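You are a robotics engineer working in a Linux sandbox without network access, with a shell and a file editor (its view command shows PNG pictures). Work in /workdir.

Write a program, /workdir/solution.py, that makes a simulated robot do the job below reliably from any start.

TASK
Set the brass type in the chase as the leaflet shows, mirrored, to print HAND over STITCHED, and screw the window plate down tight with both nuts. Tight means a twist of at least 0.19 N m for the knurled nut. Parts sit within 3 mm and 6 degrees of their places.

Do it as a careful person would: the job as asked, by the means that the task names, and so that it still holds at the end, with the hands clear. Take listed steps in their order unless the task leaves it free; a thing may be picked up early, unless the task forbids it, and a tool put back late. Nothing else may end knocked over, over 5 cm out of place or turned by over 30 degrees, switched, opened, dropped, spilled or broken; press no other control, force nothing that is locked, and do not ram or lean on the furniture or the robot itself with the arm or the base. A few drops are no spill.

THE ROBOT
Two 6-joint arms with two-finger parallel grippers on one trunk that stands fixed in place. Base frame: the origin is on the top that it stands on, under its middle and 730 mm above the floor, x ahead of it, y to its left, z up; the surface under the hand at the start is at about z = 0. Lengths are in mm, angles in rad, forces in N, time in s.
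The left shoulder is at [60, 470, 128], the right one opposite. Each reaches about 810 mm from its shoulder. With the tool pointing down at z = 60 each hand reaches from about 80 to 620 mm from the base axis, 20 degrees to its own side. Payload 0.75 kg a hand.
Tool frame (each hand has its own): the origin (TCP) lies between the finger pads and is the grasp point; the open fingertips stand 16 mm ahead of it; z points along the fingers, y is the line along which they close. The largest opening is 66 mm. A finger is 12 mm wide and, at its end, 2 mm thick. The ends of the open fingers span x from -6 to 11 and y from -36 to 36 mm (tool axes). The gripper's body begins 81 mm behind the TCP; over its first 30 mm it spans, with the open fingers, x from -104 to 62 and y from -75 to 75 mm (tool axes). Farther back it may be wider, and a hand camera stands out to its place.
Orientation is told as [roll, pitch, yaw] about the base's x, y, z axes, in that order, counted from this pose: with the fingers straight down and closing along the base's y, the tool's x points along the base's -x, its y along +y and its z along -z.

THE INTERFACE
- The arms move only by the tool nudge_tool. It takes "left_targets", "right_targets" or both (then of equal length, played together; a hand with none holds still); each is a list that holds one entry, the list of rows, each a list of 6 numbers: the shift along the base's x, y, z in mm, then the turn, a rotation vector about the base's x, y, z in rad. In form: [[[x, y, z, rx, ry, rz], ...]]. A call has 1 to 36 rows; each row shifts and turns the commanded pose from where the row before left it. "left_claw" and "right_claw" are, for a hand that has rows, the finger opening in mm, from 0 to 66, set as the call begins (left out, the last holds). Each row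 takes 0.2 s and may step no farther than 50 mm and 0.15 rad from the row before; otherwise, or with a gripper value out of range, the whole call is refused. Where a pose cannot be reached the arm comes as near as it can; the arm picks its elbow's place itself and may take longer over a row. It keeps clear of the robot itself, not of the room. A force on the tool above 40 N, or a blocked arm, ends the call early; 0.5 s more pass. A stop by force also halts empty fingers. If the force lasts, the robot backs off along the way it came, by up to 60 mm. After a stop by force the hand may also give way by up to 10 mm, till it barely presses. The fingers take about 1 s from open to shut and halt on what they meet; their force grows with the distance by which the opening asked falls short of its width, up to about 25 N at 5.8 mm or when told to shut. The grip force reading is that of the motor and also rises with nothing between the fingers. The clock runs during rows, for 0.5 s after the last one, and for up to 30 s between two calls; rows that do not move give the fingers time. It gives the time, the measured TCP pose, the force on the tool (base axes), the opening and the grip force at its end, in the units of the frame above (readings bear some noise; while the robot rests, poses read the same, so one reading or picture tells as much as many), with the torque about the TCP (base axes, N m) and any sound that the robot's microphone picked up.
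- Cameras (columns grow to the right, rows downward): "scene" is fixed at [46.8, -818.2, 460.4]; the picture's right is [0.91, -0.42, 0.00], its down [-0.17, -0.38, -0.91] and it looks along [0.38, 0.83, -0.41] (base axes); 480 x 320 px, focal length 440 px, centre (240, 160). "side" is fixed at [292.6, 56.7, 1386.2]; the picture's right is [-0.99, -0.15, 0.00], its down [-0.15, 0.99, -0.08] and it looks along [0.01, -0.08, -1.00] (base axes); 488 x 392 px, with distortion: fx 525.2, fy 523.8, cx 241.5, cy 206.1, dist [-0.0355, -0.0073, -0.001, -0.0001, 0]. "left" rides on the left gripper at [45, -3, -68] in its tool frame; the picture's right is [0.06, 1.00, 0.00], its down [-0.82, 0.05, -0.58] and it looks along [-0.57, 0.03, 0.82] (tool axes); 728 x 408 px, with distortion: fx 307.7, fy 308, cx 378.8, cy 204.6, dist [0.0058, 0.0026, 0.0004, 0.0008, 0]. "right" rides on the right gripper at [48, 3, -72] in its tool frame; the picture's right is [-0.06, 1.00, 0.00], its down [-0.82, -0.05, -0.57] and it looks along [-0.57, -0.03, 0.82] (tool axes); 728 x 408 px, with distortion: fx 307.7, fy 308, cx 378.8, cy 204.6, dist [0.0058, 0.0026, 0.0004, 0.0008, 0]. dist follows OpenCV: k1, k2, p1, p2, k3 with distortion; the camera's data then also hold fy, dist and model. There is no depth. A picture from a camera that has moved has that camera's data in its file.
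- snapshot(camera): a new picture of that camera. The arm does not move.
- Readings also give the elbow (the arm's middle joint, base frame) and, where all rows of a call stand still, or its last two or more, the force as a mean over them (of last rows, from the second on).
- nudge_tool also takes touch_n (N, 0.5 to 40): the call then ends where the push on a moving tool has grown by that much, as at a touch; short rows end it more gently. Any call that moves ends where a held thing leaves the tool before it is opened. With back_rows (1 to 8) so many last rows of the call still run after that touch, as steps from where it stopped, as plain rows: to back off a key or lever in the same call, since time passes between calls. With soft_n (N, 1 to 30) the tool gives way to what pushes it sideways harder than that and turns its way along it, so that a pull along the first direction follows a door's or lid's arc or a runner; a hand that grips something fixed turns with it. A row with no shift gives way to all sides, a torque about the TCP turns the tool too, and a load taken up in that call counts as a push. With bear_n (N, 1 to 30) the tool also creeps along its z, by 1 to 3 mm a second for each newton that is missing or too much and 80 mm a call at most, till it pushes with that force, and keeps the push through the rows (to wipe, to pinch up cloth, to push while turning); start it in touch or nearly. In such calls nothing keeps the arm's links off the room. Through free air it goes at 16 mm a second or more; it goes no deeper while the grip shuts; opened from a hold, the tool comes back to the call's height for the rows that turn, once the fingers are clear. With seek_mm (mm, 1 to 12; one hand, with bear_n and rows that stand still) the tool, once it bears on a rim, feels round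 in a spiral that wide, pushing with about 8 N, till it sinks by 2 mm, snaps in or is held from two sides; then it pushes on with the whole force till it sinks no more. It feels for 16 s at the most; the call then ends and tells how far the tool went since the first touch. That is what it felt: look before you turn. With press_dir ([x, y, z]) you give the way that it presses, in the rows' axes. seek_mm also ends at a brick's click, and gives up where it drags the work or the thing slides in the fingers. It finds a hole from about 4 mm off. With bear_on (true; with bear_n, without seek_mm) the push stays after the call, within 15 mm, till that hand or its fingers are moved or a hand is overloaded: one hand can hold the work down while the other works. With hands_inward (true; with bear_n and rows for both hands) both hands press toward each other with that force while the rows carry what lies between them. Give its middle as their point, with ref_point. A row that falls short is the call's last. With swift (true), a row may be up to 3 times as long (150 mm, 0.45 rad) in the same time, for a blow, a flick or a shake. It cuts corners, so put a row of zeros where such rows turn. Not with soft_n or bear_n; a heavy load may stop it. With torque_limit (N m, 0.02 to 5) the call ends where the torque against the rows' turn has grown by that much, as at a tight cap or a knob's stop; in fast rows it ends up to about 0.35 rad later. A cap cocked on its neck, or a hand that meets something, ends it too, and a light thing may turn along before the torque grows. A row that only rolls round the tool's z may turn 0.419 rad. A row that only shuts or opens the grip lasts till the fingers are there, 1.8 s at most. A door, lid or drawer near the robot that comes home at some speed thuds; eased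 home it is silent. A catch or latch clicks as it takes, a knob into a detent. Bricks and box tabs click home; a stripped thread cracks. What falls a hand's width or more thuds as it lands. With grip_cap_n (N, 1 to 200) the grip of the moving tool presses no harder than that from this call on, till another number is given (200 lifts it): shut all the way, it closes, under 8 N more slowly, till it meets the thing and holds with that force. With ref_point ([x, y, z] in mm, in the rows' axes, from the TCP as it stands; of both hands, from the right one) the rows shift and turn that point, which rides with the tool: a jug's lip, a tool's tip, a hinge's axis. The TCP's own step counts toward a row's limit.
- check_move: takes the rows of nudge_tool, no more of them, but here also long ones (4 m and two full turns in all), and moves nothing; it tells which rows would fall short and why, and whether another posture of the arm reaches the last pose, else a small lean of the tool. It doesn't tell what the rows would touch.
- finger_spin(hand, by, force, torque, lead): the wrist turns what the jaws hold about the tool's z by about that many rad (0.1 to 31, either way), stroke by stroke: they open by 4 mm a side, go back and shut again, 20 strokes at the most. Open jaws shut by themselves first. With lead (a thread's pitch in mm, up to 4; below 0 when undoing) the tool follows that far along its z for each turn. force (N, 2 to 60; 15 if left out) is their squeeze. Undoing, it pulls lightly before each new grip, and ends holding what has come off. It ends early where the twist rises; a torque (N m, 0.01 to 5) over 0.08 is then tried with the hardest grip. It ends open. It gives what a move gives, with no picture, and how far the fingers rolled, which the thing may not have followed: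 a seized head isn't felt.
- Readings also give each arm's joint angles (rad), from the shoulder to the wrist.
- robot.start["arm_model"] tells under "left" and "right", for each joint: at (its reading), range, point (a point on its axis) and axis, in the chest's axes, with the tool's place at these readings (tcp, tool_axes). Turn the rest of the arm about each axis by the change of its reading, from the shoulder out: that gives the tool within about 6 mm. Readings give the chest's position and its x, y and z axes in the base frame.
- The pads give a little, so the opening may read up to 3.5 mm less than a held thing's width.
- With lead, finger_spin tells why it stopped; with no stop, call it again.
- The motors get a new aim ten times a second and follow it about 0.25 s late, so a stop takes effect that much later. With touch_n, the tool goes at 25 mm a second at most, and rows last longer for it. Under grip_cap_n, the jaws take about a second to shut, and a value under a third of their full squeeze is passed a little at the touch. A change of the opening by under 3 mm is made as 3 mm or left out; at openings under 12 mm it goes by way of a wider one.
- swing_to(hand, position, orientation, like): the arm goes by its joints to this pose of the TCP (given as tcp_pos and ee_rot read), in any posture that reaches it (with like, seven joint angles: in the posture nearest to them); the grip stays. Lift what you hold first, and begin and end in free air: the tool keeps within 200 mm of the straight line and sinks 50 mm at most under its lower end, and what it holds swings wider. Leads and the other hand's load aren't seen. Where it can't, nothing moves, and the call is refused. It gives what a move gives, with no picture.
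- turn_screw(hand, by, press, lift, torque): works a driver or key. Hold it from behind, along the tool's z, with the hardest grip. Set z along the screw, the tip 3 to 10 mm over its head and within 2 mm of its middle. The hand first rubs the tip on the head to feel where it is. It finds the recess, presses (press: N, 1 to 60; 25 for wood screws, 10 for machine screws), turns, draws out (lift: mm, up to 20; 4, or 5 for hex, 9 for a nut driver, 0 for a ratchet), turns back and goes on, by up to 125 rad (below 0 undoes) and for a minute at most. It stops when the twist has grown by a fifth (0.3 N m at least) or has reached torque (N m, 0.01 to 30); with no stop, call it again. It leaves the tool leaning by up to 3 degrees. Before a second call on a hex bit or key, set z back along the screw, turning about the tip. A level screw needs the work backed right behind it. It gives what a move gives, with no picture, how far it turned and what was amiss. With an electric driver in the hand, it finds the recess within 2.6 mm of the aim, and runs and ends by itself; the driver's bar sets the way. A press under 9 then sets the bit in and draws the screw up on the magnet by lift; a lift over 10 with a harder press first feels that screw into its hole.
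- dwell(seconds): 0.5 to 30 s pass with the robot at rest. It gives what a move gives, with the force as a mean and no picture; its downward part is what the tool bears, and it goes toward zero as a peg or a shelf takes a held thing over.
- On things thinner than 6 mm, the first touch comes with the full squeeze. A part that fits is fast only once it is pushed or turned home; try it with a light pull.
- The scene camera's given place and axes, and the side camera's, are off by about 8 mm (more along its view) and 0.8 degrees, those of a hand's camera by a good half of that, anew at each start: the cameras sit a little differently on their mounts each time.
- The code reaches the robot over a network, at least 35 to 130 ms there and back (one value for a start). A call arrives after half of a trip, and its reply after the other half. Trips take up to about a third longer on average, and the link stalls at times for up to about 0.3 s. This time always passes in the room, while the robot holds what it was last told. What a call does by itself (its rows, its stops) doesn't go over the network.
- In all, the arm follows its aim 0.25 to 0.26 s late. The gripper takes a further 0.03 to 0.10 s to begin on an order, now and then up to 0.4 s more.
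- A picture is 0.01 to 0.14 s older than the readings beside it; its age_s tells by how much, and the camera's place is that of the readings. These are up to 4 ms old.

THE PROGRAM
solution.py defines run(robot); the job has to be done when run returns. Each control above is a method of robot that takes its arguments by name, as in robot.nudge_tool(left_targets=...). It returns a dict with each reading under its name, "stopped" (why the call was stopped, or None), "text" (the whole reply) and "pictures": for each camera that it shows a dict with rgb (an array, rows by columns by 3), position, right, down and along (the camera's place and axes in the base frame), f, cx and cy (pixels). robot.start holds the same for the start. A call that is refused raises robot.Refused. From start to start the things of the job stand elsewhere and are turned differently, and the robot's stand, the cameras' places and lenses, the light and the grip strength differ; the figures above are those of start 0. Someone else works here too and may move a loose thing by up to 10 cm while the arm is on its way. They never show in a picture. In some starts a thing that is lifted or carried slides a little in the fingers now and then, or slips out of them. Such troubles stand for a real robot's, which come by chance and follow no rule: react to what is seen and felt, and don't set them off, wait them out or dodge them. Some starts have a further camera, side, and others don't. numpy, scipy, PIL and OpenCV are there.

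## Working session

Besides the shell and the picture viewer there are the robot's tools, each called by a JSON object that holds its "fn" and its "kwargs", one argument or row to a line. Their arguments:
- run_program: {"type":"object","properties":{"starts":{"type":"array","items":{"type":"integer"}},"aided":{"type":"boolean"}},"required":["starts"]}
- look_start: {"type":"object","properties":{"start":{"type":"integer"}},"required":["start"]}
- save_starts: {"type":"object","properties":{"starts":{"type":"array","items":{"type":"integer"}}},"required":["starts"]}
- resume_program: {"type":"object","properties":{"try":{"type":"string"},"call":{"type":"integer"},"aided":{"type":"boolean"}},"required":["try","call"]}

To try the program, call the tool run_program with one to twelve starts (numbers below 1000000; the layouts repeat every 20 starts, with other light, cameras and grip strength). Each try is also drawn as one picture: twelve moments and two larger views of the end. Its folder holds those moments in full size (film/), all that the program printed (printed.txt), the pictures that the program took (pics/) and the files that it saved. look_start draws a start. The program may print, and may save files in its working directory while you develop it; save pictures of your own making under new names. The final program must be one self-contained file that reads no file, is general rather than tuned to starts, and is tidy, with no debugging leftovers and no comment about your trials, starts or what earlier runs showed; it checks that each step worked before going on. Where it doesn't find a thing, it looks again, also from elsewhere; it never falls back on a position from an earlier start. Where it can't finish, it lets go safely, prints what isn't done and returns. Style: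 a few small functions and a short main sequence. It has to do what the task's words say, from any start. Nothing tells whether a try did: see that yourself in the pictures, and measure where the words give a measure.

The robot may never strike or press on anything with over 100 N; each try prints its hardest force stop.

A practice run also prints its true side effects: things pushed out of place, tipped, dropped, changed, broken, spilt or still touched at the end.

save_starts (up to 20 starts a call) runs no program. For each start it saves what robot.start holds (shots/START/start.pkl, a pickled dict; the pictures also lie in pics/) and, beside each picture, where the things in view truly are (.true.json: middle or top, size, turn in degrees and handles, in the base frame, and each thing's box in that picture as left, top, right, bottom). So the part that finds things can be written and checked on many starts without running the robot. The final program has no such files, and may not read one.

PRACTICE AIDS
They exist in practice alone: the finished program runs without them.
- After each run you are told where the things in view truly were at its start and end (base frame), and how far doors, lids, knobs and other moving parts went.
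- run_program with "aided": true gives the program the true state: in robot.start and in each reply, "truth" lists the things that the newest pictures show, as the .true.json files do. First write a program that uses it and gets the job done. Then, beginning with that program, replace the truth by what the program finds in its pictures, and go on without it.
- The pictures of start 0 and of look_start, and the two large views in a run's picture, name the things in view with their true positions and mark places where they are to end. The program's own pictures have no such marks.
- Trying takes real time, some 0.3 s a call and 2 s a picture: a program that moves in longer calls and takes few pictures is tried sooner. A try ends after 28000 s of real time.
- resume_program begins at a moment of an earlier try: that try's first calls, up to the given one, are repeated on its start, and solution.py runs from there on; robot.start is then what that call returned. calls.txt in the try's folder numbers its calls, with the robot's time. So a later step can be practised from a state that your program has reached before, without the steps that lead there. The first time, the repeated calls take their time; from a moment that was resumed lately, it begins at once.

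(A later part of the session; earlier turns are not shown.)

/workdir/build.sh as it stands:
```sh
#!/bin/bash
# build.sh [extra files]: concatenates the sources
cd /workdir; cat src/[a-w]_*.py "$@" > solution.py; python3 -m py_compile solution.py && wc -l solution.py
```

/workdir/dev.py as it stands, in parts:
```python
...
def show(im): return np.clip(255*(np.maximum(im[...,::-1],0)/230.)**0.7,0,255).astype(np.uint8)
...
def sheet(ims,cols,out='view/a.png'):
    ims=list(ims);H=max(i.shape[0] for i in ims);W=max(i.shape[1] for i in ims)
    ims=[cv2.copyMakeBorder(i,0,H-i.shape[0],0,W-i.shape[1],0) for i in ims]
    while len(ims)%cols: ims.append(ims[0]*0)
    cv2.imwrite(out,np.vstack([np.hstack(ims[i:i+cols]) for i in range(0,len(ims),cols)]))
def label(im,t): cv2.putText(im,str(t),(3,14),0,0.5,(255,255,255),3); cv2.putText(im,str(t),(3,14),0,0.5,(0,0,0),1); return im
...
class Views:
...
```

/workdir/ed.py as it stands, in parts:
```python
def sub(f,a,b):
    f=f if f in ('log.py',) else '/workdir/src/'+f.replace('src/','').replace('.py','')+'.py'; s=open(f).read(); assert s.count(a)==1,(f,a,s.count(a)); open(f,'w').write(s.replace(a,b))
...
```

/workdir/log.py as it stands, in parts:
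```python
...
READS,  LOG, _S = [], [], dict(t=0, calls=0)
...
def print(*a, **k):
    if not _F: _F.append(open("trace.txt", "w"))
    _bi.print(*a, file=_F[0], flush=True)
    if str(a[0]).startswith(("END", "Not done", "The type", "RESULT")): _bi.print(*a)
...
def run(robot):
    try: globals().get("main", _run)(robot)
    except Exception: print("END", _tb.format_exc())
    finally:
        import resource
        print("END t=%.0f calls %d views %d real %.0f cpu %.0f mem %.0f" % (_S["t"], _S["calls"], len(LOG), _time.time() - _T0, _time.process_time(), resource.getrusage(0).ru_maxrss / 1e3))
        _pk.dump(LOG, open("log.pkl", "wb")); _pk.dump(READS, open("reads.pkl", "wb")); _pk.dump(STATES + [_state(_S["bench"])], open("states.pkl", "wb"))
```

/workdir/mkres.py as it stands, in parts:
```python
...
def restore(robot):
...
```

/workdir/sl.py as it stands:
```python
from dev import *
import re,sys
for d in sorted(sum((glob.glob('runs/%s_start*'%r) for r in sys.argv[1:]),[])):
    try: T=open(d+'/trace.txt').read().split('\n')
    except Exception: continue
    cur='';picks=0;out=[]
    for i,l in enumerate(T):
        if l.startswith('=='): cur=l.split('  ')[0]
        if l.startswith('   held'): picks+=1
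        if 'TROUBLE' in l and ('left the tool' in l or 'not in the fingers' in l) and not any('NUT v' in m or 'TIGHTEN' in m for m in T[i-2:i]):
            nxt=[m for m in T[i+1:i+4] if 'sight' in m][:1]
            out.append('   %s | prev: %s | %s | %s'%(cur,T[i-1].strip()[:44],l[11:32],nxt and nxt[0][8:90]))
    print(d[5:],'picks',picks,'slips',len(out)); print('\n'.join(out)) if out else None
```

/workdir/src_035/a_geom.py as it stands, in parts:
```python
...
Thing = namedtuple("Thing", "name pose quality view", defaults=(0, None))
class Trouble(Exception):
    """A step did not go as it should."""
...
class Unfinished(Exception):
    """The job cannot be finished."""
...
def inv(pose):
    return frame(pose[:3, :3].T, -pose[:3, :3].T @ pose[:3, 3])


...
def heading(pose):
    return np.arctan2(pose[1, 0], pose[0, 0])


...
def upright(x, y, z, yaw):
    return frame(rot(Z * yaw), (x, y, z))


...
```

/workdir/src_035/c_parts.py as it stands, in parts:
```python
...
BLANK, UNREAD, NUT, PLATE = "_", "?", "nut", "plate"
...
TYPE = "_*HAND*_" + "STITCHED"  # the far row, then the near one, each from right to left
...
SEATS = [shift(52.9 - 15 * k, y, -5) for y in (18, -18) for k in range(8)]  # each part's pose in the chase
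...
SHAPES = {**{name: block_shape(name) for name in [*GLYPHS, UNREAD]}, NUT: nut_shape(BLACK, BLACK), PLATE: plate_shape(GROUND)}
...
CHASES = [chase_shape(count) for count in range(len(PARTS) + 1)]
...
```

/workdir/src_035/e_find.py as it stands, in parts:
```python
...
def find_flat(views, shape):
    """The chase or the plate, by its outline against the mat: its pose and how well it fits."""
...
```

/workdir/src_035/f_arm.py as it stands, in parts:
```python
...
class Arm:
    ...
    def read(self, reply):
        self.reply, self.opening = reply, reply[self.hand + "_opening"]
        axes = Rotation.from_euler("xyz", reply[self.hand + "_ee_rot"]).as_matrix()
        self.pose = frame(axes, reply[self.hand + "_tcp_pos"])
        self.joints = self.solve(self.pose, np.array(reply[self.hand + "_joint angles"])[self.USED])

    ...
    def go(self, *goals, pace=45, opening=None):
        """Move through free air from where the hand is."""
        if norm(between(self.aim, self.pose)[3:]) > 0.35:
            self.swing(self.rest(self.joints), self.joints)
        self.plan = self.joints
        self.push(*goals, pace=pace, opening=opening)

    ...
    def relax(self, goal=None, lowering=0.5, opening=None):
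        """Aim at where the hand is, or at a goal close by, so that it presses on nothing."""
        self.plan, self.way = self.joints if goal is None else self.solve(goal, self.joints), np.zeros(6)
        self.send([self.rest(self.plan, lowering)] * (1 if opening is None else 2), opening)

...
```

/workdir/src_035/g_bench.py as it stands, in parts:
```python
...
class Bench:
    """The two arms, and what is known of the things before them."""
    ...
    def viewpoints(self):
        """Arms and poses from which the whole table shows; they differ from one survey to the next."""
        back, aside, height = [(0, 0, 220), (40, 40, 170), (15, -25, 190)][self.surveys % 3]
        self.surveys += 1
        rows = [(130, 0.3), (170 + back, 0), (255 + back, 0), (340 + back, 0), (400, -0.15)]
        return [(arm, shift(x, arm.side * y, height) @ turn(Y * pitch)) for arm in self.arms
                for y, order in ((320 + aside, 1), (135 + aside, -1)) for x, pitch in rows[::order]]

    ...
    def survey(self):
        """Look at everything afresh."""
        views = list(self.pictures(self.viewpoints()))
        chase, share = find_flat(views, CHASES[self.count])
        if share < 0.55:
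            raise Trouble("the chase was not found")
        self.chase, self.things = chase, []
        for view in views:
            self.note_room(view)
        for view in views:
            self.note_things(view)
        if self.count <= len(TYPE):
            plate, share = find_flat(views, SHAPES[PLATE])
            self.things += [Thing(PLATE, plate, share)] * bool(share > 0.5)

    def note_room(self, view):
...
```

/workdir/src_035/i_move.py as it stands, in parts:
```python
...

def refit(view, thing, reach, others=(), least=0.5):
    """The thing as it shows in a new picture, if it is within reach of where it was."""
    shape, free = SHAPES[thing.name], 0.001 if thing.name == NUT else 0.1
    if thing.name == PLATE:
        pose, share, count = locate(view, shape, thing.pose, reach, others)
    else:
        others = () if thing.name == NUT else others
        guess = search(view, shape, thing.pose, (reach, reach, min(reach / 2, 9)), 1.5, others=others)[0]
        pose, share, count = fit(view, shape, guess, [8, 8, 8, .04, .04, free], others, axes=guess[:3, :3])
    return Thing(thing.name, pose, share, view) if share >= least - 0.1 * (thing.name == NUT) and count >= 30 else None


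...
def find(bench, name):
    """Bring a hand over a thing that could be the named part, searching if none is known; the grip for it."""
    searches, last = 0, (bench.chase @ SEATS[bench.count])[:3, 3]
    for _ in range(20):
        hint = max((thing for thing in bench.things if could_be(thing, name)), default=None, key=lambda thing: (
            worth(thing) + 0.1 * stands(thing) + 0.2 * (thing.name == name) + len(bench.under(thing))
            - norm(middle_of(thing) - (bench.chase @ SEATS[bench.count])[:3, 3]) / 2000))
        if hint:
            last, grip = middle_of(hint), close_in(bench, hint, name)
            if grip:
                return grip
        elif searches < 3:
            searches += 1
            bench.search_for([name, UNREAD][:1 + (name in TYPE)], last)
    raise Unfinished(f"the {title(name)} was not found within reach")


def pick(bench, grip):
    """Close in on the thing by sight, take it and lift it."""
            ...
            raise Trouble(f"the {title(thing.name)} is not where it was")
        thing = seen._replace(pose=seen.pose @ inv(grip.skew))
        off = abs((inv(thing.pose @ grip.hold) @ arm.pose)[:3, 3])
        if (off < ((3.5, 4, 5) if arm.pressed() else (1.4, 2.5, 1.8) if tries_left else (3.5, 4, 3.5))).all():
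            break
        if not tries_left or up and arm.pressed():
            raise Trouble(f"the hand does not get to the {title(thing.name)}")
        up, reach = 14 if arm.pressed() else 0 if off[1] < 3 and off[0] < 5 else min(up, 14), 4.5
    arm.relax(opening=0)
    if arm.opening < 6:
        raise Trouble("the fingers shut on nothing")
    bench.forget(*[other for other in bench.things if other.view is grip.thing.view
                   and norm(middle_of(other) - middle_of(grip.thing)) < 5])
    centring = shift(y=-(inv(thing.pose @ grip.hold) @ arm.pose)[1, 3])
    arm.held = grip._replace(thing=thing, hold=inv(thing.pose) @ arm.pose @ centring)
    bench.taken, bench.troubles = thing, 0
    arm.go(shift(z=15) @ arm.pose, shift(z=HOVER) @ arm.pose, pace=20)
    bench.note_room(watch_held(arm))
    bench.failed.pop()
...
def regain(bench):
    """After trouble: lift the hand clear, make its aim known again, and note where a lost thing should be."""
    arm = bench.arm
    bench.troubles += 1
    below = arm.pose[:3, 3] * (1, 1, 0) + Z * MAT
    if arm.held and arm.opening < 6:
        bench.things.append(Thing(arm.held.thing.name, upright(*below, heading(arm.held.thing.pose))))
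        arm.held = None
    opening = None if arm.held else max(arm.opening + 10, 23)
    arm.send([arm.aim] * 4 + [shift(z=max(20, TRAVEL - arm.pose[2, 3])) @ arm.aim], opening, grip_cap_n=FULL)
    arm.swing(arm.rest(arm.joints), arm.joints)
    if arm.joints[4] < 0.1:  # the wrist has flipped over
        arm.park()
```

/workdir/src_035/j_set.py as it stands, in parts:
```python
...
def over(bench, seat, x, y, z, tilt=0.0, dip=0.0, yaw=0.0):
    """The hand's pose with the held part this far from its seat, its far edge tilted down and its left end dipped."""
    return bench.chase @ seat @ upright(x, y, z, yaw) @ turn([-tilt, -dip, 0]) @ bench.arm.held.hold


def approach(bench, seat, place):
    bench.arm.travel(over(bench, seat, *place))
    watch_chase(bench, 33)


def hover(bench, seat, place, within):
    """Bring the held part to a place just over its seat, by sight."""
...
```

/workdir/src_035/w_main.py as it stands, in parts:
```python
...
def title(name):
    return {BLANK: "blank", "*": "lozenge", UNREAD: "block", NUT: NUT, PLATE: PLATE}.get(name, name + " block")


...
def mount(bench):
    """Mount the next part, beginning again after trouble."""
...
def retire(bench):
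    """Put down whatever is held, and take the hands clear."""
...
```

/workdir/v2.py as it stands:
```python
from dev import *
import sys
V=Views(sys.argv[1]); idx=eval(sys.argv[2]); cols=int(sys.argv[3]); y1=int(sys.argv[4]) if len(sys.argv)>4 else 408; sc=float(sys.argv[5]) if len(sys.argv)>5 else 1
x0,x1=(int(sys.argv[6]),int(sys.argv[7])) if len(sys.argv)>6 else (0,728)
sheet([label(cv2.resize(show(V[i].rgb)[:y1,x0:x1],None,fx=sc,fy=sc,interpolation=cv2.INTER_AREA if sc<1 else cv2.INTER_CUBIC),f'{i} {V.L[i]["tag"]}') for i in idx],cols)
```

View /workdir/view/a.png

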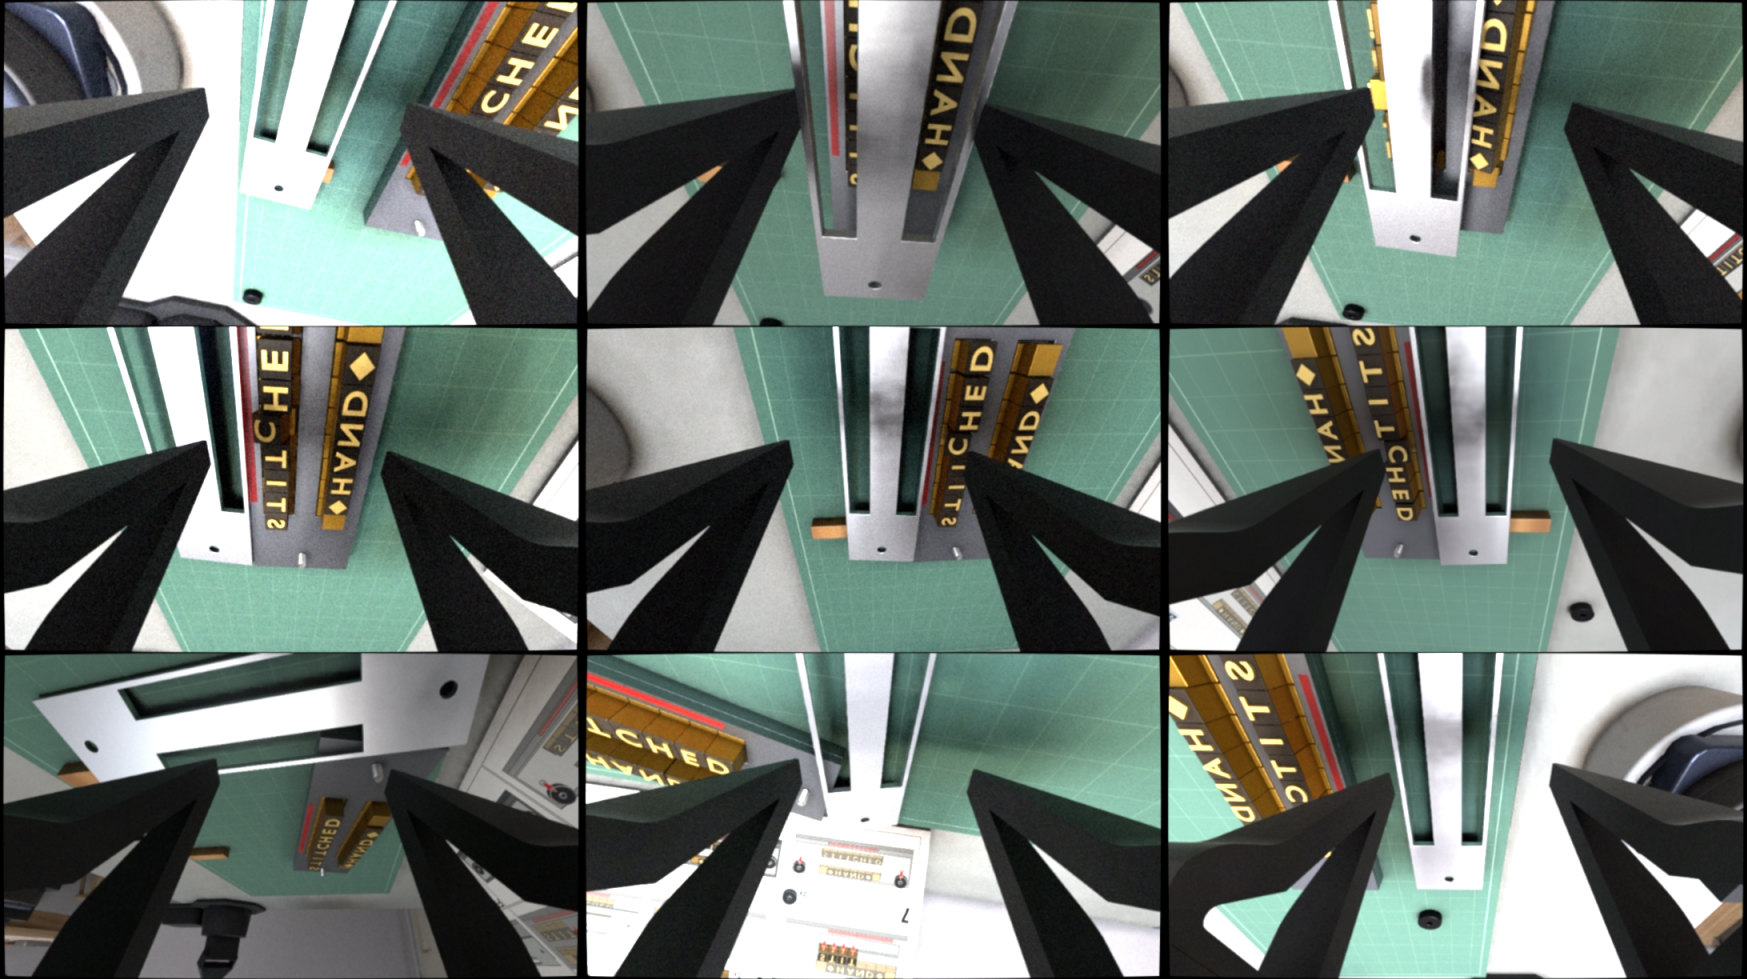

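```bash
cd /workdir && ./py sl.py 030 031 032 033 035 | grep -v "slips 0" | cut -c1-190; grep -n "" runs/035_start18/calls.txt | awk 'NR<4' ; grep -n " 58[3-5]\.[0-9]" runs/035_start18/calls.txt | head
```

```text
030_start0 picks 21 slips 1
   == nut 17 | prev: pick right cost 0.34 direct 1 lean None op 4 | stopped in row 5 (rig | v220 nut [237 -30  22  11] 0.99 -> nut [237 -30  22   7] 0.98
030_start1 picks 23 slips 2
   == H 2 | prev: pick right cost 0.19 direct 1 lean None op 2 | stopped in row 5 (rig | v44 H [294 215  21  82] 0.88 -> H [293 216  26 -97] 0.92
   == plate 16 | prev: held v186 op 57.5 off [ 0.  -0.1  0.7 -0.4 - | stopped in row 3 (lef | v187 plate [290  -8  16 -89] 0.00 -> None
030_start10 picks 13 slips 2
   == A 3 | prev: held v57 op 9.9 off [ 0.   0.  -0.4  0.6  0. | stopped in row 1 (lef | v58 A [ 240  356   25 -164] 0.00 -> _~-0.2 [252 327  20  10] 0.83
   == * 6 | prev: held v109 op 12.9 off [ 1.4  0.   0.4 -0.1 - | stopped in row 4 (rig | v111 * [341  19  25 -60] 0.00 -> * [340  10  26 128] 0.96
030_start2 picks 24 slips 1
   == N 4 | prev: held v61 op 14.1 off [ 0.7 -0.   4.2 -0.5 -0 | stopped in row 1 (rig | v62 ?~0.0 [197 422   5 113] 0.89 -> ?~-0.0 [ 199  418    8 -108] 0.92
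030_start9 picks 22 slips 2
   == H 2 | prev: held v44 op 13.0 off [-1.4 -0.  -1.1 -0.3  0 | stopped in row 5 (lef | v45 H [254 289  25 -13] 0.92 -> H [255 285  24 168] 0.96
   == N 4 | prev: held v67 op 13.0 off [ 0.1  0.  -1.2 -0.3 -0 | stopped in row 27 (ri | v68 ?~0.0 [342 216  18  44] 0.95 -> ?~-0.0 [ 338  213   18 -145] 0.89
032_start7 picks 4 slips 1
   == plate 16 | prev: FIND CHASE | stopped in row 6 (lef | v51 plate [362 359  16 -87] 0.00 -> None
033_start11 picks 46 slips 5
   == A 3 | prev: held v53 op 13.0 off [ 0.3 -0.  -1.7 -0.5  0 | stopped in row 8 (lef | v54 ?~-0.2 [331 363  -4 174] 0.93 -> ?~-0.2 [332 382   6 174] 0.91
   == D 5 | prev: pick left skew 0.0 cost 0.08 direct 1 lean N | stopped in row 5 (lef | v129 D [381  75  27 162] 0.79 -> D [384  72  26 162] 0.90
   == _ 7 | prev: held v160 op 18.8 off [-2.   0.  -1.3 -0.7 - | stopped in row 13 (ri | v161 _ [312 -89  25 112] 0.00 -> _~-0.0 [364 -74  22 -32] 0.92
   == plate 16 | prev: pick left skew 0.0 cost 0.02 direct 1 lean N | stopped in row 5 (lef | v274 plate [143 -21  16 -88] 0.00 -> plate [156 -14  31 -93] 0.85
   == nut 17 | prev: pick right skew 0.0 cost 1.32 direct 1 lean  | stopped in row 5 (rig | v380 nut~0.0 [ 330 -160   21   16] 0.96 -> nut~0.0 [ 321 -155   26  110] 0.86
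033_start16 picks 28 slips 3
   == A 3 | prev: pick left skew 0.0 cost 0.79 direct 1 lean N | stopped in row 5 (lef | v53 ?~-1.0 [521 314  12 -92] 0.70 -> None
   == * 6 | prev: held v102 op 13.0 off [-0.1 -0.1  0.   0.  - | stopped in row 7 (rig | v103 * [ 458   14   25 -126] 0.00 -> None
   == T 11 | prev: pick right skew 0.0 cost 0.71 direct 1 lean  | stopped in row 5 (rig | v187 ?~-1.0 [518 232   9  81] 0.66 -> C [473 227  10 -83] 0.83
033_start17 picks 28 slips 4
   == * 1 | prev: pick right skew 0.0 cost 0.17 direct 1 lean  | stopped in row 4 (rig | v31 * [ 327 -294   22  -42] 0.93 -> * [ 328 -295   26  -42] 0.94
   == * 6 | prev: held v95 op 13.8 off [ 0.   0.2 -1.   0.6  0 | stopped in row 4 (rig | v96 ? [ 164  -82   25 -155] 0.00 -> _~-0.2 [ 151 -123   21   19] 0.86
   == nut 17 | prev: pick right skew 0.0 cost 0.37 direct 1 lean  | stopped in row 5 (rig | v207 nut [62 84  8  3] 1.02 -> nut [74 97  5  2] 0.97
   == nut 17 | prev: held v214 op 24.9 off [ 1.  -0.1 -2.3  0.6   | stopped in row 7 (lef | v215 nut [241 -48  15   1] 0.00 -> None
033_start2 picks 28 slips 1
   == nut 18 | prev: held v275 op 22.6 off [-1.2 -0.  -1.2 -0.4 - | stopped in row 1 (lef | v276 nut [334 113  15   1] 0.00 -> nut [336 110  19   2] 1.00
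033_start7 picks 37 slips 1
   == N 4 | prev: pick right skew 0.0 cost 0.43 direct 1 lean  | stopped in row 5 (rig | v98 N [373 -88  25 104] 0.00 -> ?~-0.1 [337 -94  27 -75] 0.82
035_start16 picks 28 slips 1
   == plate 16 | prev: FIND CHASE | stopped in row 5 (lef | v263 plate [ 410  142   16 -108] 0.00 -> None
035_start27 picks 34 slips 1
   == nut 17 | prev: TROUBLE stopped in row 2 (left hand): the fo | stopped in row 5 (lef | v251 nut [250 -48  15   2] 0.00 -> nut~0.9 [249 -55  40 176] 0.91
035_start33 picks 34 slips 2
   == * 1 | prev: held v32 op 12.9 off [ 0.9  0.2 -0.9 -0.7 -0 | stopped in row 8 (rig | v33 ?~-1.0 [ 297 -318   15  -13] 0.97 -> ?~-1.0 [ 284 -336    8  -12] 0.97
   == D 15 | prev: held v248 op 12.9 off [-0.3 -0.1  2.6 -0.1   | stopped in row 23 (le | v249 D [286 171  25  52] 0.00 -> _~-0.0 [271 229  39 129] 0.73
035_start8 picks 26 slips 4
   == S 8 | prev: pick right skew 0.0 cost 3.74 direct 0 lean  | stopped in row 5 (rig | v118 S [362 -47  25  46] 0.00 -> ?~-0.2 [380 -64  23  34] 0.91
   == T 9 | prev: held v151 op 14.0 off [ 2.6 -0.   4.1 -0.2   | stopped in row 1 (rig | v152 T [ 373 -271   26 -156] 0.91 -> T [ 375 -271   23 -156] 0.90
   == H 13 | prev: pick left skew 0.0 cost 0.05 direct 1 lean N | stopped in row 4 (lef | v233 H [231 294  25  33] 0.00 -> ?~-0.2 [ 210  317   20 -144] 0.88
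   == plate 16 | prev: v278 [ 2.3 -5.9 43.4 -0.7  1.2  0.1] q 0.39  | stopped in row 3 (lef | v279 plate [254  26  16 -93] 0.00 -> None
1:1 1.9 s swing_to
2:2 2.0 s snapshot
3:3 4.0 s swing_to
513:513 583.9 s nudge_tool
514:514 584.0 s snapshot
515:515 584.3 s check_move
516:516 585.9 s nudge_tool
517:517 585.9 s snapshot
```

```bash
cd /workdir && cat ed.py && cat > /tmp/e.py <<'E'
from ed import *
sub('i_move','''def refit(view, thing''','''SHUT = {PLATE: 51}  # no farther, or fingers that lose the plate would sweep over the type


def empty(arm, name):
    return arm.opening < SHUT.get(name, 2) + 4


def refit(view, thing''')
sub('i_move','''    arm.relax(opening=0)
    if arm.opening < 6:''','''    arm.relax(opening=SHUT.get(thing.name, 0))
    if empty(arm, thing.name):''')
sub('i_move','''    if arm.opening < 6:
        raise Trouble(f"the {title(thing.name)} is not in''','''    if empty(arm, thing.name):
        raise Trouble(f"the {title(thing.name)} is not in''')
sub('i_move','''    if arm.held and arm.opening < 6:
        bench.things.append(Thing(arm.held.thing.name, upright(*below, heading(arm.held.thing.pose))))''','''    if arm.held and empty(arm, arm.held.thing.name):
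        bench.things.append(Thing(arm.held.thing.name, upright(*below, heading(arm.pose @ inv(arm.held.hold)))))''')
sub('g_bench','''        chase, share = find_flat(views, CHASES[self.count])
        if share < 0.55:
            raise Trouble("the chase was not found")
        self.chase, self.things = chase, []
''','''        if self.chase is None:
            chase, share = find_flat(views, CHASES[0])
            if share < 0.55:
                raise Trouble("the chase was not found")
            self.chase = chase
        self.things = []
''')
sub('g_bench','''        if self.count <= len(TYPE):
            plate, share = find_flat(views, SHAPES[PLATE])
            self.things += [Thing(PLATE, plate, share)] * bool(share > 0.5)
''','''        plate, share = find_flat(views, SHAPES[PLATE])
        self.things += [Thing(PLATE, plate, share)] * bool(share > 0.5)
''')
sub('w_main','''    for _ in range(20):
        try:
            if trouble:''','''    last_survey = bench.surveys + 7
    for _ in range(20):
        if bench.surveys > last_survey:
            break
        try:
            if trouble:''')
E
./py /tmp/e.py
cat > x9.py <<'E'


def drop(bench, x, y, z, tilt, yaw):
    seat = SEATS[bench.count]; _S["seat"] = seat
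    grip = find(bench, PLATE); pick(bench, grip); arm = bench.arm
    print("   force", arm.reply[arm.hand + "_finger_force"], arm.opening)
    approach(bench, seat, (0, 0, 45))
    if z < 30: hover(bench, seat, (x, y, z, tilt, .015), (1.5, 1.5, 4))
    else: arm.go(over(bench, seat, x, y, z, tilt, 0, yaw), pace=12)
    arm.grip(66); arm.grip(51)
    print("RESULT dropped", x, y, z, tilt, yaw, "view", len(LOG))
    regain(bench)


def main(robot):
    bench = restore(robot)
    try:
        for sc in SCEN:
            drop(bench, *sc)
            s0 = bench.surveys
            _v = bench.viewpoints
            def vp():
                if bench.surveys > s0: raise Unfinished("second survey")
                return Bench.viewpoints(bench)
            bench.viewpoints = vp
            mount(bench)
            print("RESULT recovered, surveys", bench.surveys - s0)
            bench.count -= 1
            bench.things.append(Thing(PLATE, bench.chase @ SEATS[bench.count], 1))
    finally:
        retire(bench)
E
echo 'SCEN=[(-2.5,2.5,24,.17,0),(4,-6,45,0,0.02),(10,-20,60,0,.15),(30,10,60,0,.7)]' > sc.py
./py mkres.py 035_start18 18 16; ./build.sh log.py res.py x9.py sc.py
```

```text
def sub(f,a,b):
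    f=f if f in ('log.py',) else '/workdir/src/'+f.replace('src/','').replace('.py','')+'.py'; s=open(f).read(); assert s.count(a)==1,(f,a,s.count(a)); open(f,'w').write(s.replace(a,b))
def cut(f,a,b,new):
    """replace from marker a up to (not incl.) marker b (None = end)"""
    f=f if f in ('log.py',) else '/workdir/src/'+f.replace('src/','').replace('.py','')+'.py'; s=open(f).read(); i=s.index(a); j=len(s) if b is None else s.index(b,i+1); open(f,'w').write(s[:i]+new+s[j:])
16 583.9 ['nut', 'nut', 'plate', 'nut']
1880 solution.py
```

{"fn": "resume_program", "kwargs": {
  "try": "035_start18",
  "call": 514,
  "aided": true
}}

```text
start 18: the program ran to its end; ended at 654 s after 70 calls; force stops 0; side effects: none; picture: runs/036_start18/film.png
truly, at the start (base frame, mm): type chase middle [250.0, 38.0, 29.0], turned -92.0 degrees; letter a block middle [365.0, 292.0, 27.0], turned 164.0 degrees; letter c block middle [238.0, 397.0, 12.0], turned -83.0 degrees; letter d block middle [329.0, -52.0, 27.0], turned 85.0 degrees; letter d block middle [389.0, 218.0, 27.0], turned 47.0 degrees; letter e block middle [326.0, 360.0, 27.0], turned 86.0 degrees; letter h block middle [259.0, 296.0, 27.0], turned -154.0 degrees; letter h block middle [338.0, 170.0, 27.0], turned 8.0 degrees; letter i block middle [330.0, 206.0, 27.0], turned -36.0 degrees; letter n block middle [322.0, 53.0, 27.0], turned 8.0 degrees; letter s block middle [215.0, -171.0, 27.0], turned -161.0 degrees; letter t block middle [227.0, -240.0, 27.0], turned -125.0 degrees; letter t block middle [297.0, -291.0, 27.0], turned 155.0 degrees; blank spacing block middle [365.0, 65.0, 25.0], turned 15.0 degrees; blank spacing block middle [315.0, -112.0, 25.0], turned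 -7.0 degrees; lozenge block middle [212.0, -308.0, 27.0], turned 66.0 degrees
truly, at the end (base frame, mm): type chase middle [250.0, 37.0, 29.0], turned -92.0 degrees; letter d block middle [269.0, 58.0, 37.0], turned -92.0 degrees; letter d block middle [234.0, 90.0, 37.0], turned -92.0 degrees; letter e block middle [233.0, 74.0, 37.0], turned -92.0 degrees; letter h block middle [233.0, 59.0, 37.0], turned 88.0 degrees; letter h block middle [267.0, 13.0, 37.0], turned -92.0 degrees; letter i block middle [231.0, 15.0, 37.0], turned -92.0 degrees; letter n block middle [268.0, 43.0, 37.0], turned -92.0 degrees; letter s block middle [230.0, -15.0, 37.0], turned -92.0 degrees; letter t block middle [230.0, 0.0, 37.0], turned -92.0 degrees; letter t block middle [232.0, 29.0, 37.0], turned -92.0 degrees; blank spacing block middle [270.0, 88.0, 35.0], turned -92.0 degrees; blank spacing block middle [266.0, -17.0, 35.0], turned -92.0 degrees; lozenge block middle [269.0, 73.0, 37.0], turned -92.0 degrees; lozenge block middle [266.0, -2.0, 37.0], turned 88.0 degrees; window plate middle [250.0, 40.0, 48.0], turned -92.0 degrees
RESULT dropped -2.5 2.5 24 0.17 0 view 6
END Traceback (most recent call last):
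  File "solution.py", line 1823, in run
    try: globals().get("main", _run)(robot)
         ~~~~~~~~~~~~~~~~~~~~~~~~~~~^^^^^^^
  File "solution.py", line 1874, in main
    mount(bench)
    ~~~~~^^^^^^^
  File "solution.py", line 1780, in w
    r = f(*a, **k)
  File "solution.py", line 1689, in mount
    if attempt(bench):
       ~~~~~~~^^^^^^^
  File "solution.py", line 1660, in attempt
    grip = find(bench, name)
  File "solution.py", line 1302, in find
    bench.search_for([name, UNREAD][:1 + (name in TYPE)], last)
    ~~~~~~~~~~~~~~~~^^^^^^^^^^^^^^^^^^^^^^^^^^^^^^^^^^^^^^^^^^^
  File "solution.py", line 1780, in w
    r = f(*a, **k)
  File "solution.py", line 969, in search_for
    return self.survey()
           ~~~~~~~~~~~^^
  File "solution.py", line 1780, in w
    r = f(*a, **k)
  File "solution.py", line 882, in survey
    views = list(self.pictures(self.viewpoints()))
                               ~~~~~~~~~~~~~~~^^
  File "solution.py", line 1871, in vp
    if bench.surveys > s0: raise Unfinished("second survey")
                           ^^^^^^^^^^^^^^^^^^^^^^^^^^^^^^^^^
<run_path>.Unfinished: second survey

END t=654 calls 44 views 27 real 754 cpu 16 mem 307
```

```bash
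cd /workdir && cut -c1-200 runs/036_start18/trace.txt | head -30; ./py v2.py 036_start18 "[5,6,8,13,14,15,23,24,25]" 3 408 0.75
```

```text
restored 16 left ['nut [111 321  20   2] 1.02', 'nut [ 144 -264   31  179] 0.99', 'plate [150  49  34  90] 0.90', 'nut~0.4 [279 -69  10 157] 0.85']
  sight v0 plate [150  49  34  90] 0.90 -> plate [150  46  35  90] 0.87
  pick left skew 0.0 cost 0.02 direct 1 lean None op 66 x [  0. -10.   0.] z [ 0.1  0.  10. ]
   held v3 op 57.4 off [-1.5  0.1 -1.2 -0.9  0.3  0.2]
   force 28.4 57.4
    v4 [-2.9 -0.4 41.8 -0.8  0.3  0.2] q 0.43 0.65/274 C [249.2  39.3  31.9 -90. ] F [ 0 -1  0]
    v5 [-3.4  2.3 21.2 -9.8 -1.3 -0.2] q 0.54 0.87/298 C [249.4  39.   33.6 -90. ] F [-3  5 -2]
RESULT dropped -2.5 2.5 24 0.17 0 view 6
   TROUBLE None
== plate 16  t=603 view 6 real 684 cpu 5
  sight v6 plate [257  41  16 -90] 0.00 -> None
  SEARCH ['plate'] near [256.6  41.3  16.5] view 7
survey chase [249.4  39.   33.6  -0.7   1.3 -90. ] free 190
  nut [117 315  28   2] 0.98
  SEARCH ['plate'] near [256.6  41.3  16.5] view 27
   TROUBLE None
END Traceback (most recent call last):
  File "solution.py", line 1823, in run
    try: globals().get("main", _run)(robot)
         ~~~~~~~~~~~~~~~~~~~~~~~~~~~^^^^^^^
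  File "solution.py", line 1874, in main
    mount(bench)
    ~~~~~^^^^^^^
  File "solution.py", line 1780, in w
    r = f(*a, **k)
  File "solution.py", line 1689, in mount
    if attempt(bench):
       ~~~~~~~^^^^^^^
  File "solution.py", line 1660, in attempt
    grip = find(bench, name)
```

View /workdir/view/a.png

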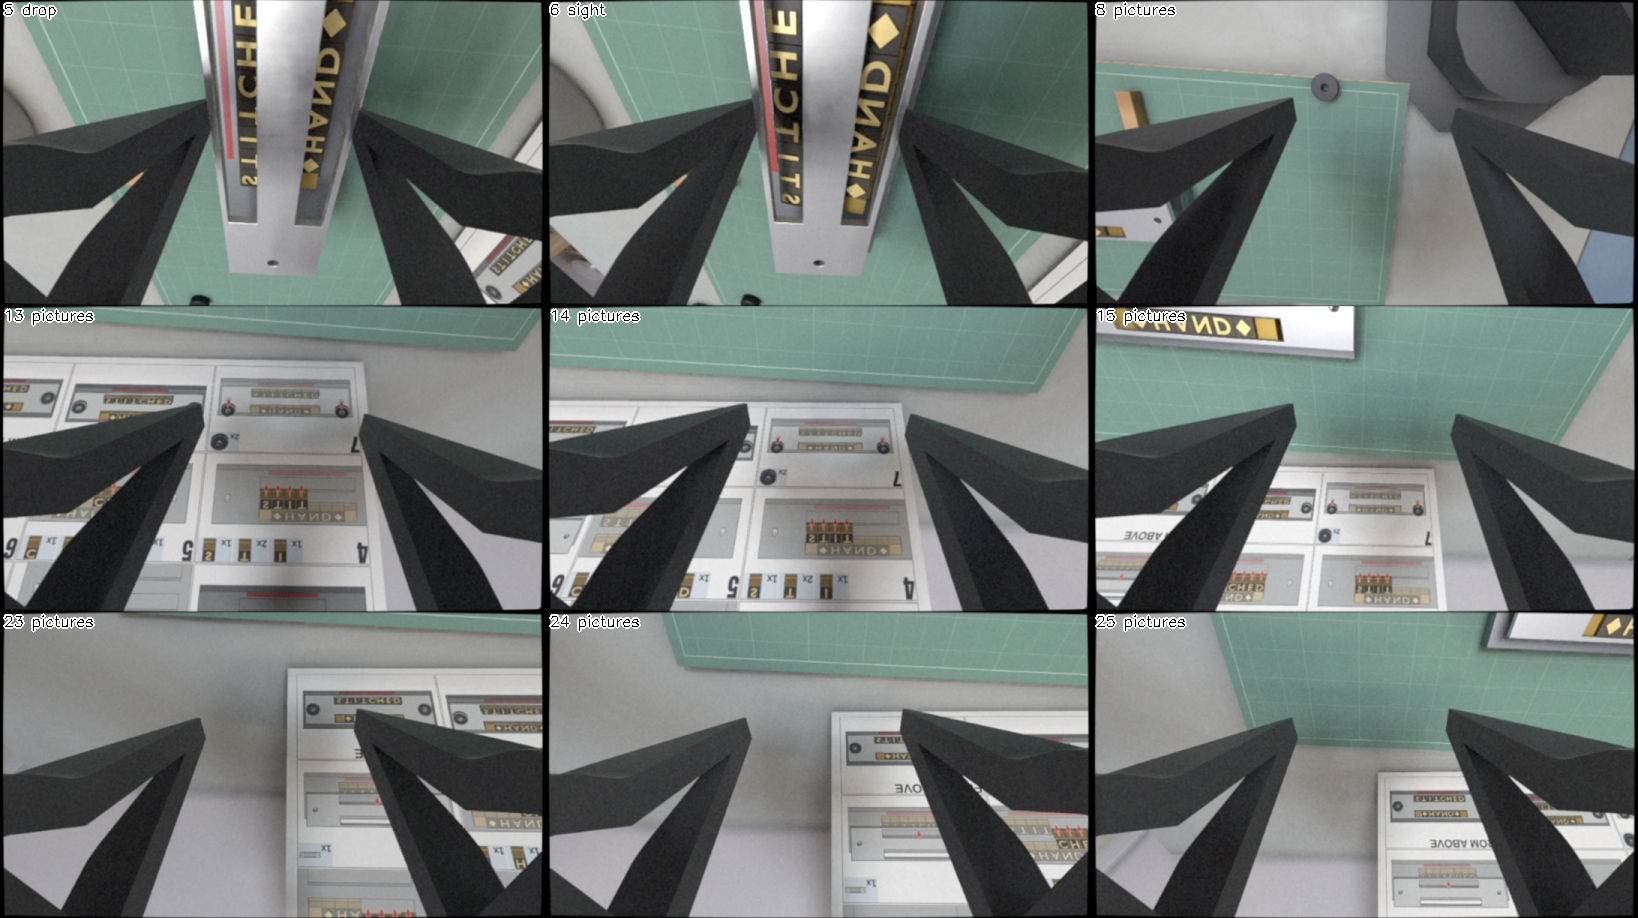

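```bash
cd /workdir && sed -i 's/    except Exception: print("END", _tb.format_exc())/    except Unfinished as e: print("END", e)\n    except Exception: print("END", _tb.format_exc())/' log.py && echo 'SCEN=[(4,-8,45,0,0.03)]' > sc.py && ./build.sh log.py res.py x9.py sc.py
```

```text
1881 solution.py
```

{"fn": "resume_program", "kwargs": {
  "try": "035_start18",
  "call": 514,
  "aided": true
}}

```text
start 18: the program ran to its end; ended at 654 s after 71 calls; force stops 0; side effects: none; picture: runs/037_start18/film.png
truly, at the start (base frame, mm): type chase middle [250.0, 38.0, 29.0], turned -92.0 degrees; letter a block middle [365.0, 292.0, 27.0], turned 164.0 degrees; letter c block middle [238.0, 397.0, 12.0], turned -83.0 degrees; letter d block middle [329.0, -52.0, 27.0], turned 85.0 degrees; letter d block middle [389.0, 218.0, 27.0], turned 47.0 degrees; letter e block middle [326.0, 360.0, 27.0], turned 86.0 degrees; letter h block middle [259.0, 296.0, 27.0], turned -154.0 degrees; letter h block middle [338.0, 170.0, 27.0], turned 8.0 degrees; letter i block middle [330.0, 206.0, 27.0], turned -36.0 degrees; letter n block middle [322.0, 53.0, 27.0], turned 8.0 degrees; letter s block middle [215.0, -171.0, 27.0], turned -161.0 degrees; letter t block middle [227.0, -240.0, 27.0], turned -125.0 degrees; letter t block middle [297.0, -291.0, 27.0], turned 155.0 degrees; blank spacing block middle [365.0, 65.0, 25.0], turned 15.0 degrees; blank spacing block middle [315.0, -112.0, 25.0], turned -7.0 degrees; lozenge block middle [212.0, -308.0, 27.0], turned 66.0 degrees
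truly, at the end (base frame, mm): type chase middle [250.0, 37.0, 29.0], turned -92.0 degrees; letter a block middle [268.0, 28.0, 37.0], turned -92.0 degrees; letter c block middle [233.0, 44.0, 37.0], turned -92.0 degrees; letter d block middle [269.0, 58.0, 37.0], turned -92.0 degrees; letter d block middle [234.0, 90.0, 37.0], turned -93.0 degrees; letter e block middle [234.0, 74.0, 37.0], turned -92.0 degrees; letter h block middle [233.0, 59.0, 37.0], turned 88.0 degrees; letter h block middle [267.0, 13.0, 37.0], turned -92.0 degrees; letter i block middle [231.0, 15.0, 37.0], turned -92.0 degrees; letter n block middle [268.0, 43.0, 37.0], turned -92.0 degrees; letter s block middle [230.0, -15.0, 37.0], turned -92.0 degrees; letter t block middle [231.0, 0.0, 37.0], turned -92.0 degrees; letter t block middle [232.0, 29.0, 37.0], turned -92.0 degrees; blank spacing block middle [270.0, 88.0, 35.0], turned -92.0 degrees; blank spacing block middle [266.0, -17.0, 35.0], turned -92.0 degrees; lozenge block middle [269.0, 73.0, 37.0], turned -92.0 degrees
RESULT dropped 4 -8 45 0 0.03 view 5
END second survey
END t=654 calls 46 views 26 real 106 cpu 15 mem 311
```

```bash
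cd /workdir && echo 'SCEN=[(10,-25,62,0,.15)]' > sc.py && ./build.sh log.py res.py x9.py sc.py
```

```text
1881 solution.py
```

{"fn": "resume_program", "kwargs": {
  "try": "035_start18",
  "call": 514,
  "aided": true
}}

```text
start 18: the program ran to its end; ended at 655 s after 71 calls; force stops 0; side effects: none; picture: runs/038_start18/film.png
truly, at the start (base frame, mm): type chase middle [250.0, 38.0, 29.0], turned -92.0 degrees; letter a block middle [365.0, 292.0, 27.0], turned 164.0 degrees; letter c block middle [238.0, 397.0, 12.0], turned -83.0 degrees; letter d block middle [329.0, -52.0, 27.0], turned 85.0 degrees; letter d block middle [389.0, 218.0, 27.0], turned 47.0 degrees; letter e block middle [326.0, 360.0, 27.0], turned 86.0 degrees; letter h block middle [259.0, 296.0, 27.0], turned -154.0 degrees; letter h block middle [338.0, 170.0, 27.0], turned 8.0 degrees; letter i block middle [330.0, 206.0, 27.0], turned -36.0 degrees; letter n block middle [322.0, 53.0, 27.0], turned 8.0 degrees; letter s block middle [215.0, -171.0, 27.0], turned -161.0 degrees; letter t block middle [227.0, -240.0, 27.0], turned -125.0 degrees; letter t block middle [297.0, -291.0, 27.0], turned 155.0 degrees; blank spacing block middle [365.0, 65.0, 25.0], turned 15.0 degrees; blank spacing block middle [315.0, -112.0, 25.0], turned -7.0 degrees; lozenge block middle [212.0, -308.0, 27.0], turned 66.0 degrees
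truly, at the end (base frame, mm): type chase middle [250.0, 37.0, 29.0], turned -92.0 degrees; letter a block middle [268.0, 28.0, 37.0], turned -92.0 degrees; letter c block middle [233.0, 44.0, 37.0], turned -92.0 degrees; letter d block middle [269.0, 58.0, 37.0], turned -92.0 degrees; letter d block middle [234.0, 90.0, 37.0], turned -93.0 degrees; letter e block middle [234.0, 74.0, 37.0], turned -92.0 degrees; letter h block middle [233.0, 59.0, 37.0], turned 88.0 degrees; letter h block middle [267.0, 13.0, 37.0], turned -92.0 degrees; letter i block middle [231.0, 15.0, 37.0], turned -92.0 degrees; letter n block middle [268.0, 43.0, 37.0], turned -92.0 degrees; letter s block middle [230.0, -15.0, 37.0], turned -92.0 degrees; letter t block middle [231.0, 0.0, 37.0], turned -92.0 degrees; letter t block middle [232.0, 29.0, 37.0], turned -92.0 degrees; blank spacing block middle [270.0, 88.0, 35.0], turned -92.0 degrees; blank spacing block middle [266.0, -17.0, 35.0], turned -92.0 degrees; lozenge block middle [269.0, 73.0, 37.0], turned -92.0 degrees
RESULT dropped 10 -25 62 0 0.15 view 5
END second survey
END t=655 calls 46 views 26 real 96 cpu 14 mem 329
```

```bash
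cd /workdir && echo 'SCEN=[(30,10,62,0,.7)]' > sc.py && ./build.sh log.py res.py x9.py sc.py
```

```text
1881 solution.py
```

{"fn": "resume_program", "kwargs": {
  "try": "035_start18",
  "call": 514,
  "aided": true
}}

```text
start 18: the program ran to its end; ended at 655 s after 70 calls; force stops 0; side effects: none; picture: runs/039_start18/film.png
truly, at the start (base frame, mm): type chase middle [250.0, 38.0, 29.0], turned -92.0 degrees; letter a block middle [365.0, 292.0, 27.0], turned 164.0 degrees; letter c block middle [238.0, 397.0, 12.0], turned -83.0 degrees; letter d block middle [329.0, -52.0, 27.0], turned 85.0 degrees; letter d block middle [389.0, 218.0, 27.0], turned 47.0 degrees; letter e block middle [326.0, 360.0, 27.0], turned 86.0 degrees; letter h block middle [259.0, 296.0, 27.0], turned -154.0 degrees; letter h block middle [338.0, 170.0, 27.0], turned 8.0 degrees; letter i block middle [330.0, 206.0, 27.0], turned -36.0 degrees; letter n block middle [322.0, 53.0, 27.0], turned 8.0 degrees; letter s block middle [215.0, -171.0, 27.0], turned -161.0 degrees; letter t block middle [227.0, -240.0, 27.0], turned -125.0 degrees; letter t block middle [297.0, -291.0, 27.0], turned 155.0 degrees; blank spacing block middle [365.0, 65.0, 25.0], turned 15.0 degrees; blank spacing block middle [315.0, -112.0, 25.0], turned -7.0 degrees; lozenge block middle [212.0, -308.0, 27.0], turned 66.0 degrees
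truly, at the end (base frame, mm): type chase middle [250.0, 37.0, 29.0], turned -92.0 degrees; letter a block middle [268.0, 28.0, 37.0], turned -92.0 degrees; letter c block middle [233.0, 44.0, 37.0], turned -92.0 degrees; letter d block middle [269.0, 58.0, 37.0], turned -92.0 degrees; letter d block middle [234.0, 90.0, 37.0], turned -93.0 degrees; letter h block middle [267.0, 13.0, 37.0], turned -92.0 degrees; letter i block middle [231.0, 15.0, 37.0], turned -92.0 degrees; letter n block middle [268.0, 43.0, 37.0], turned -92.0 degrees; letter s block middle [230.0, -15.0, 37.0], turned -92.0 degrees; letter t block middle [231.0, 0.0, 37.0], turned -92.0 degrees; letter t block middle [232.0, 29.0, 37.0], turned -92.0 degrees; blank spacing block middle [270.0, 88.0, 35.0], turned -92.0 degrees; blank spacing block middle [266.0, -17.0, 35.0], turned -92.0 degrees; lozenge block middle [269.0, 73.0, 37.0], turned -92.0 degrees; lozenge block middle [267.0, -2.0, 37.0], turned 88.0 degrees; window plate middle [260.0, 6.0, 51.0], turned -52.0 degrees
RESULT dropped 30 10 62 0 0.7 view 5
END second survey
END t=655 calls 46 views 26 real 99 cpu 15 mem 331
```

```bash
cd /workdir && cat > /tmp/s.py <<'E'
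from dev import *
ims=[]
for r in ('036','037','038','039'):
    V=Views(r+'_start18'); k=int(r=='036')
    for i in (5+k,15+k,16+k): ims.append(label(cv2.resize(show(V[i].rgb),None,fx=.7,fy=.7,interpolation=cv2.INTER_AREA),f'{r} {i}'))
    print(open(f'runs/{r}_start18/trace.txt').read().split('== plate')[1][:420])
sheet(ims,3)
E
./py /tmp/s.py
```

```text
 16  t=603 view 6 real 684 cpu 5
  sight v6 plate [257  41  16 -90] 0.00 -> None
  SEARCH ['plate'] near [256.6  41.3  16.5] view 7
survey chase [249.4  39.   33.6  -0.7   1.3 -90. ] free 190
  nut [117 315  28   2] 0.98
  SEARCH ['plate'] near [256.6  41.3  16.5] view 27
   TROUBLE None
END Traceback (most recent call last):
  File "solution.py", line 1823, in run
    try: globals().get("main", _run)(robot)
        
 16  t=604 view 5 real 29 cpu 3
  sight v5 plate [244  31  16 -89] 0.00 -> None
  SEARCH ['plate'] near [244.   30.7  16.5] view 6
survey chase [249.3  39.1  32.4  -0.8   1.2 -90. ] free 194
  nut [112 317  21   1] 1.01
  SEARCH ['plate'] near [244.   30.7  16.5] view 26
   TROUBLE None
END second survey
END t=654 calls 46 views 26 real 106 cpu 15 mem 311

 16  t=604 view 5 real 27 cpu 3
  sight v5 plate [226  26  16 -82] 0.00 -> None
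  SEARCH ['plate'] near [225.8  25.9  16.5] view 6
survey chase [249.   39.2  32.4  -1.    1.2 -90.1] free 191
  nut [112 318  21   2] 1.01
  SEARCH ['plate'] near [225.8  25.9  16.5] view 26
   TROUBLE None
END second survey
END t=655 calls 46 views 26 real 96 cpu 14 mem 329

 16  t=605 view 5 real 26 cpu 4
  sight v5 plate [263   6  16 -50] 0.00 -> None
  SEARCH ['plate'] near [263.4   5.8  16.5] view 6
survey chase [249.2  39.5  32.1  -0.8   1.1 -90. ] free 187
  nut~0.9 [118 314  30 116] 0.99
  SEARCH ['plate'] near [263.4   5.8  16.5] view 26
   TROUBLE None
END second survey
END t=655 calls 46 views 26 real 99 cpu 15 mem 331
```

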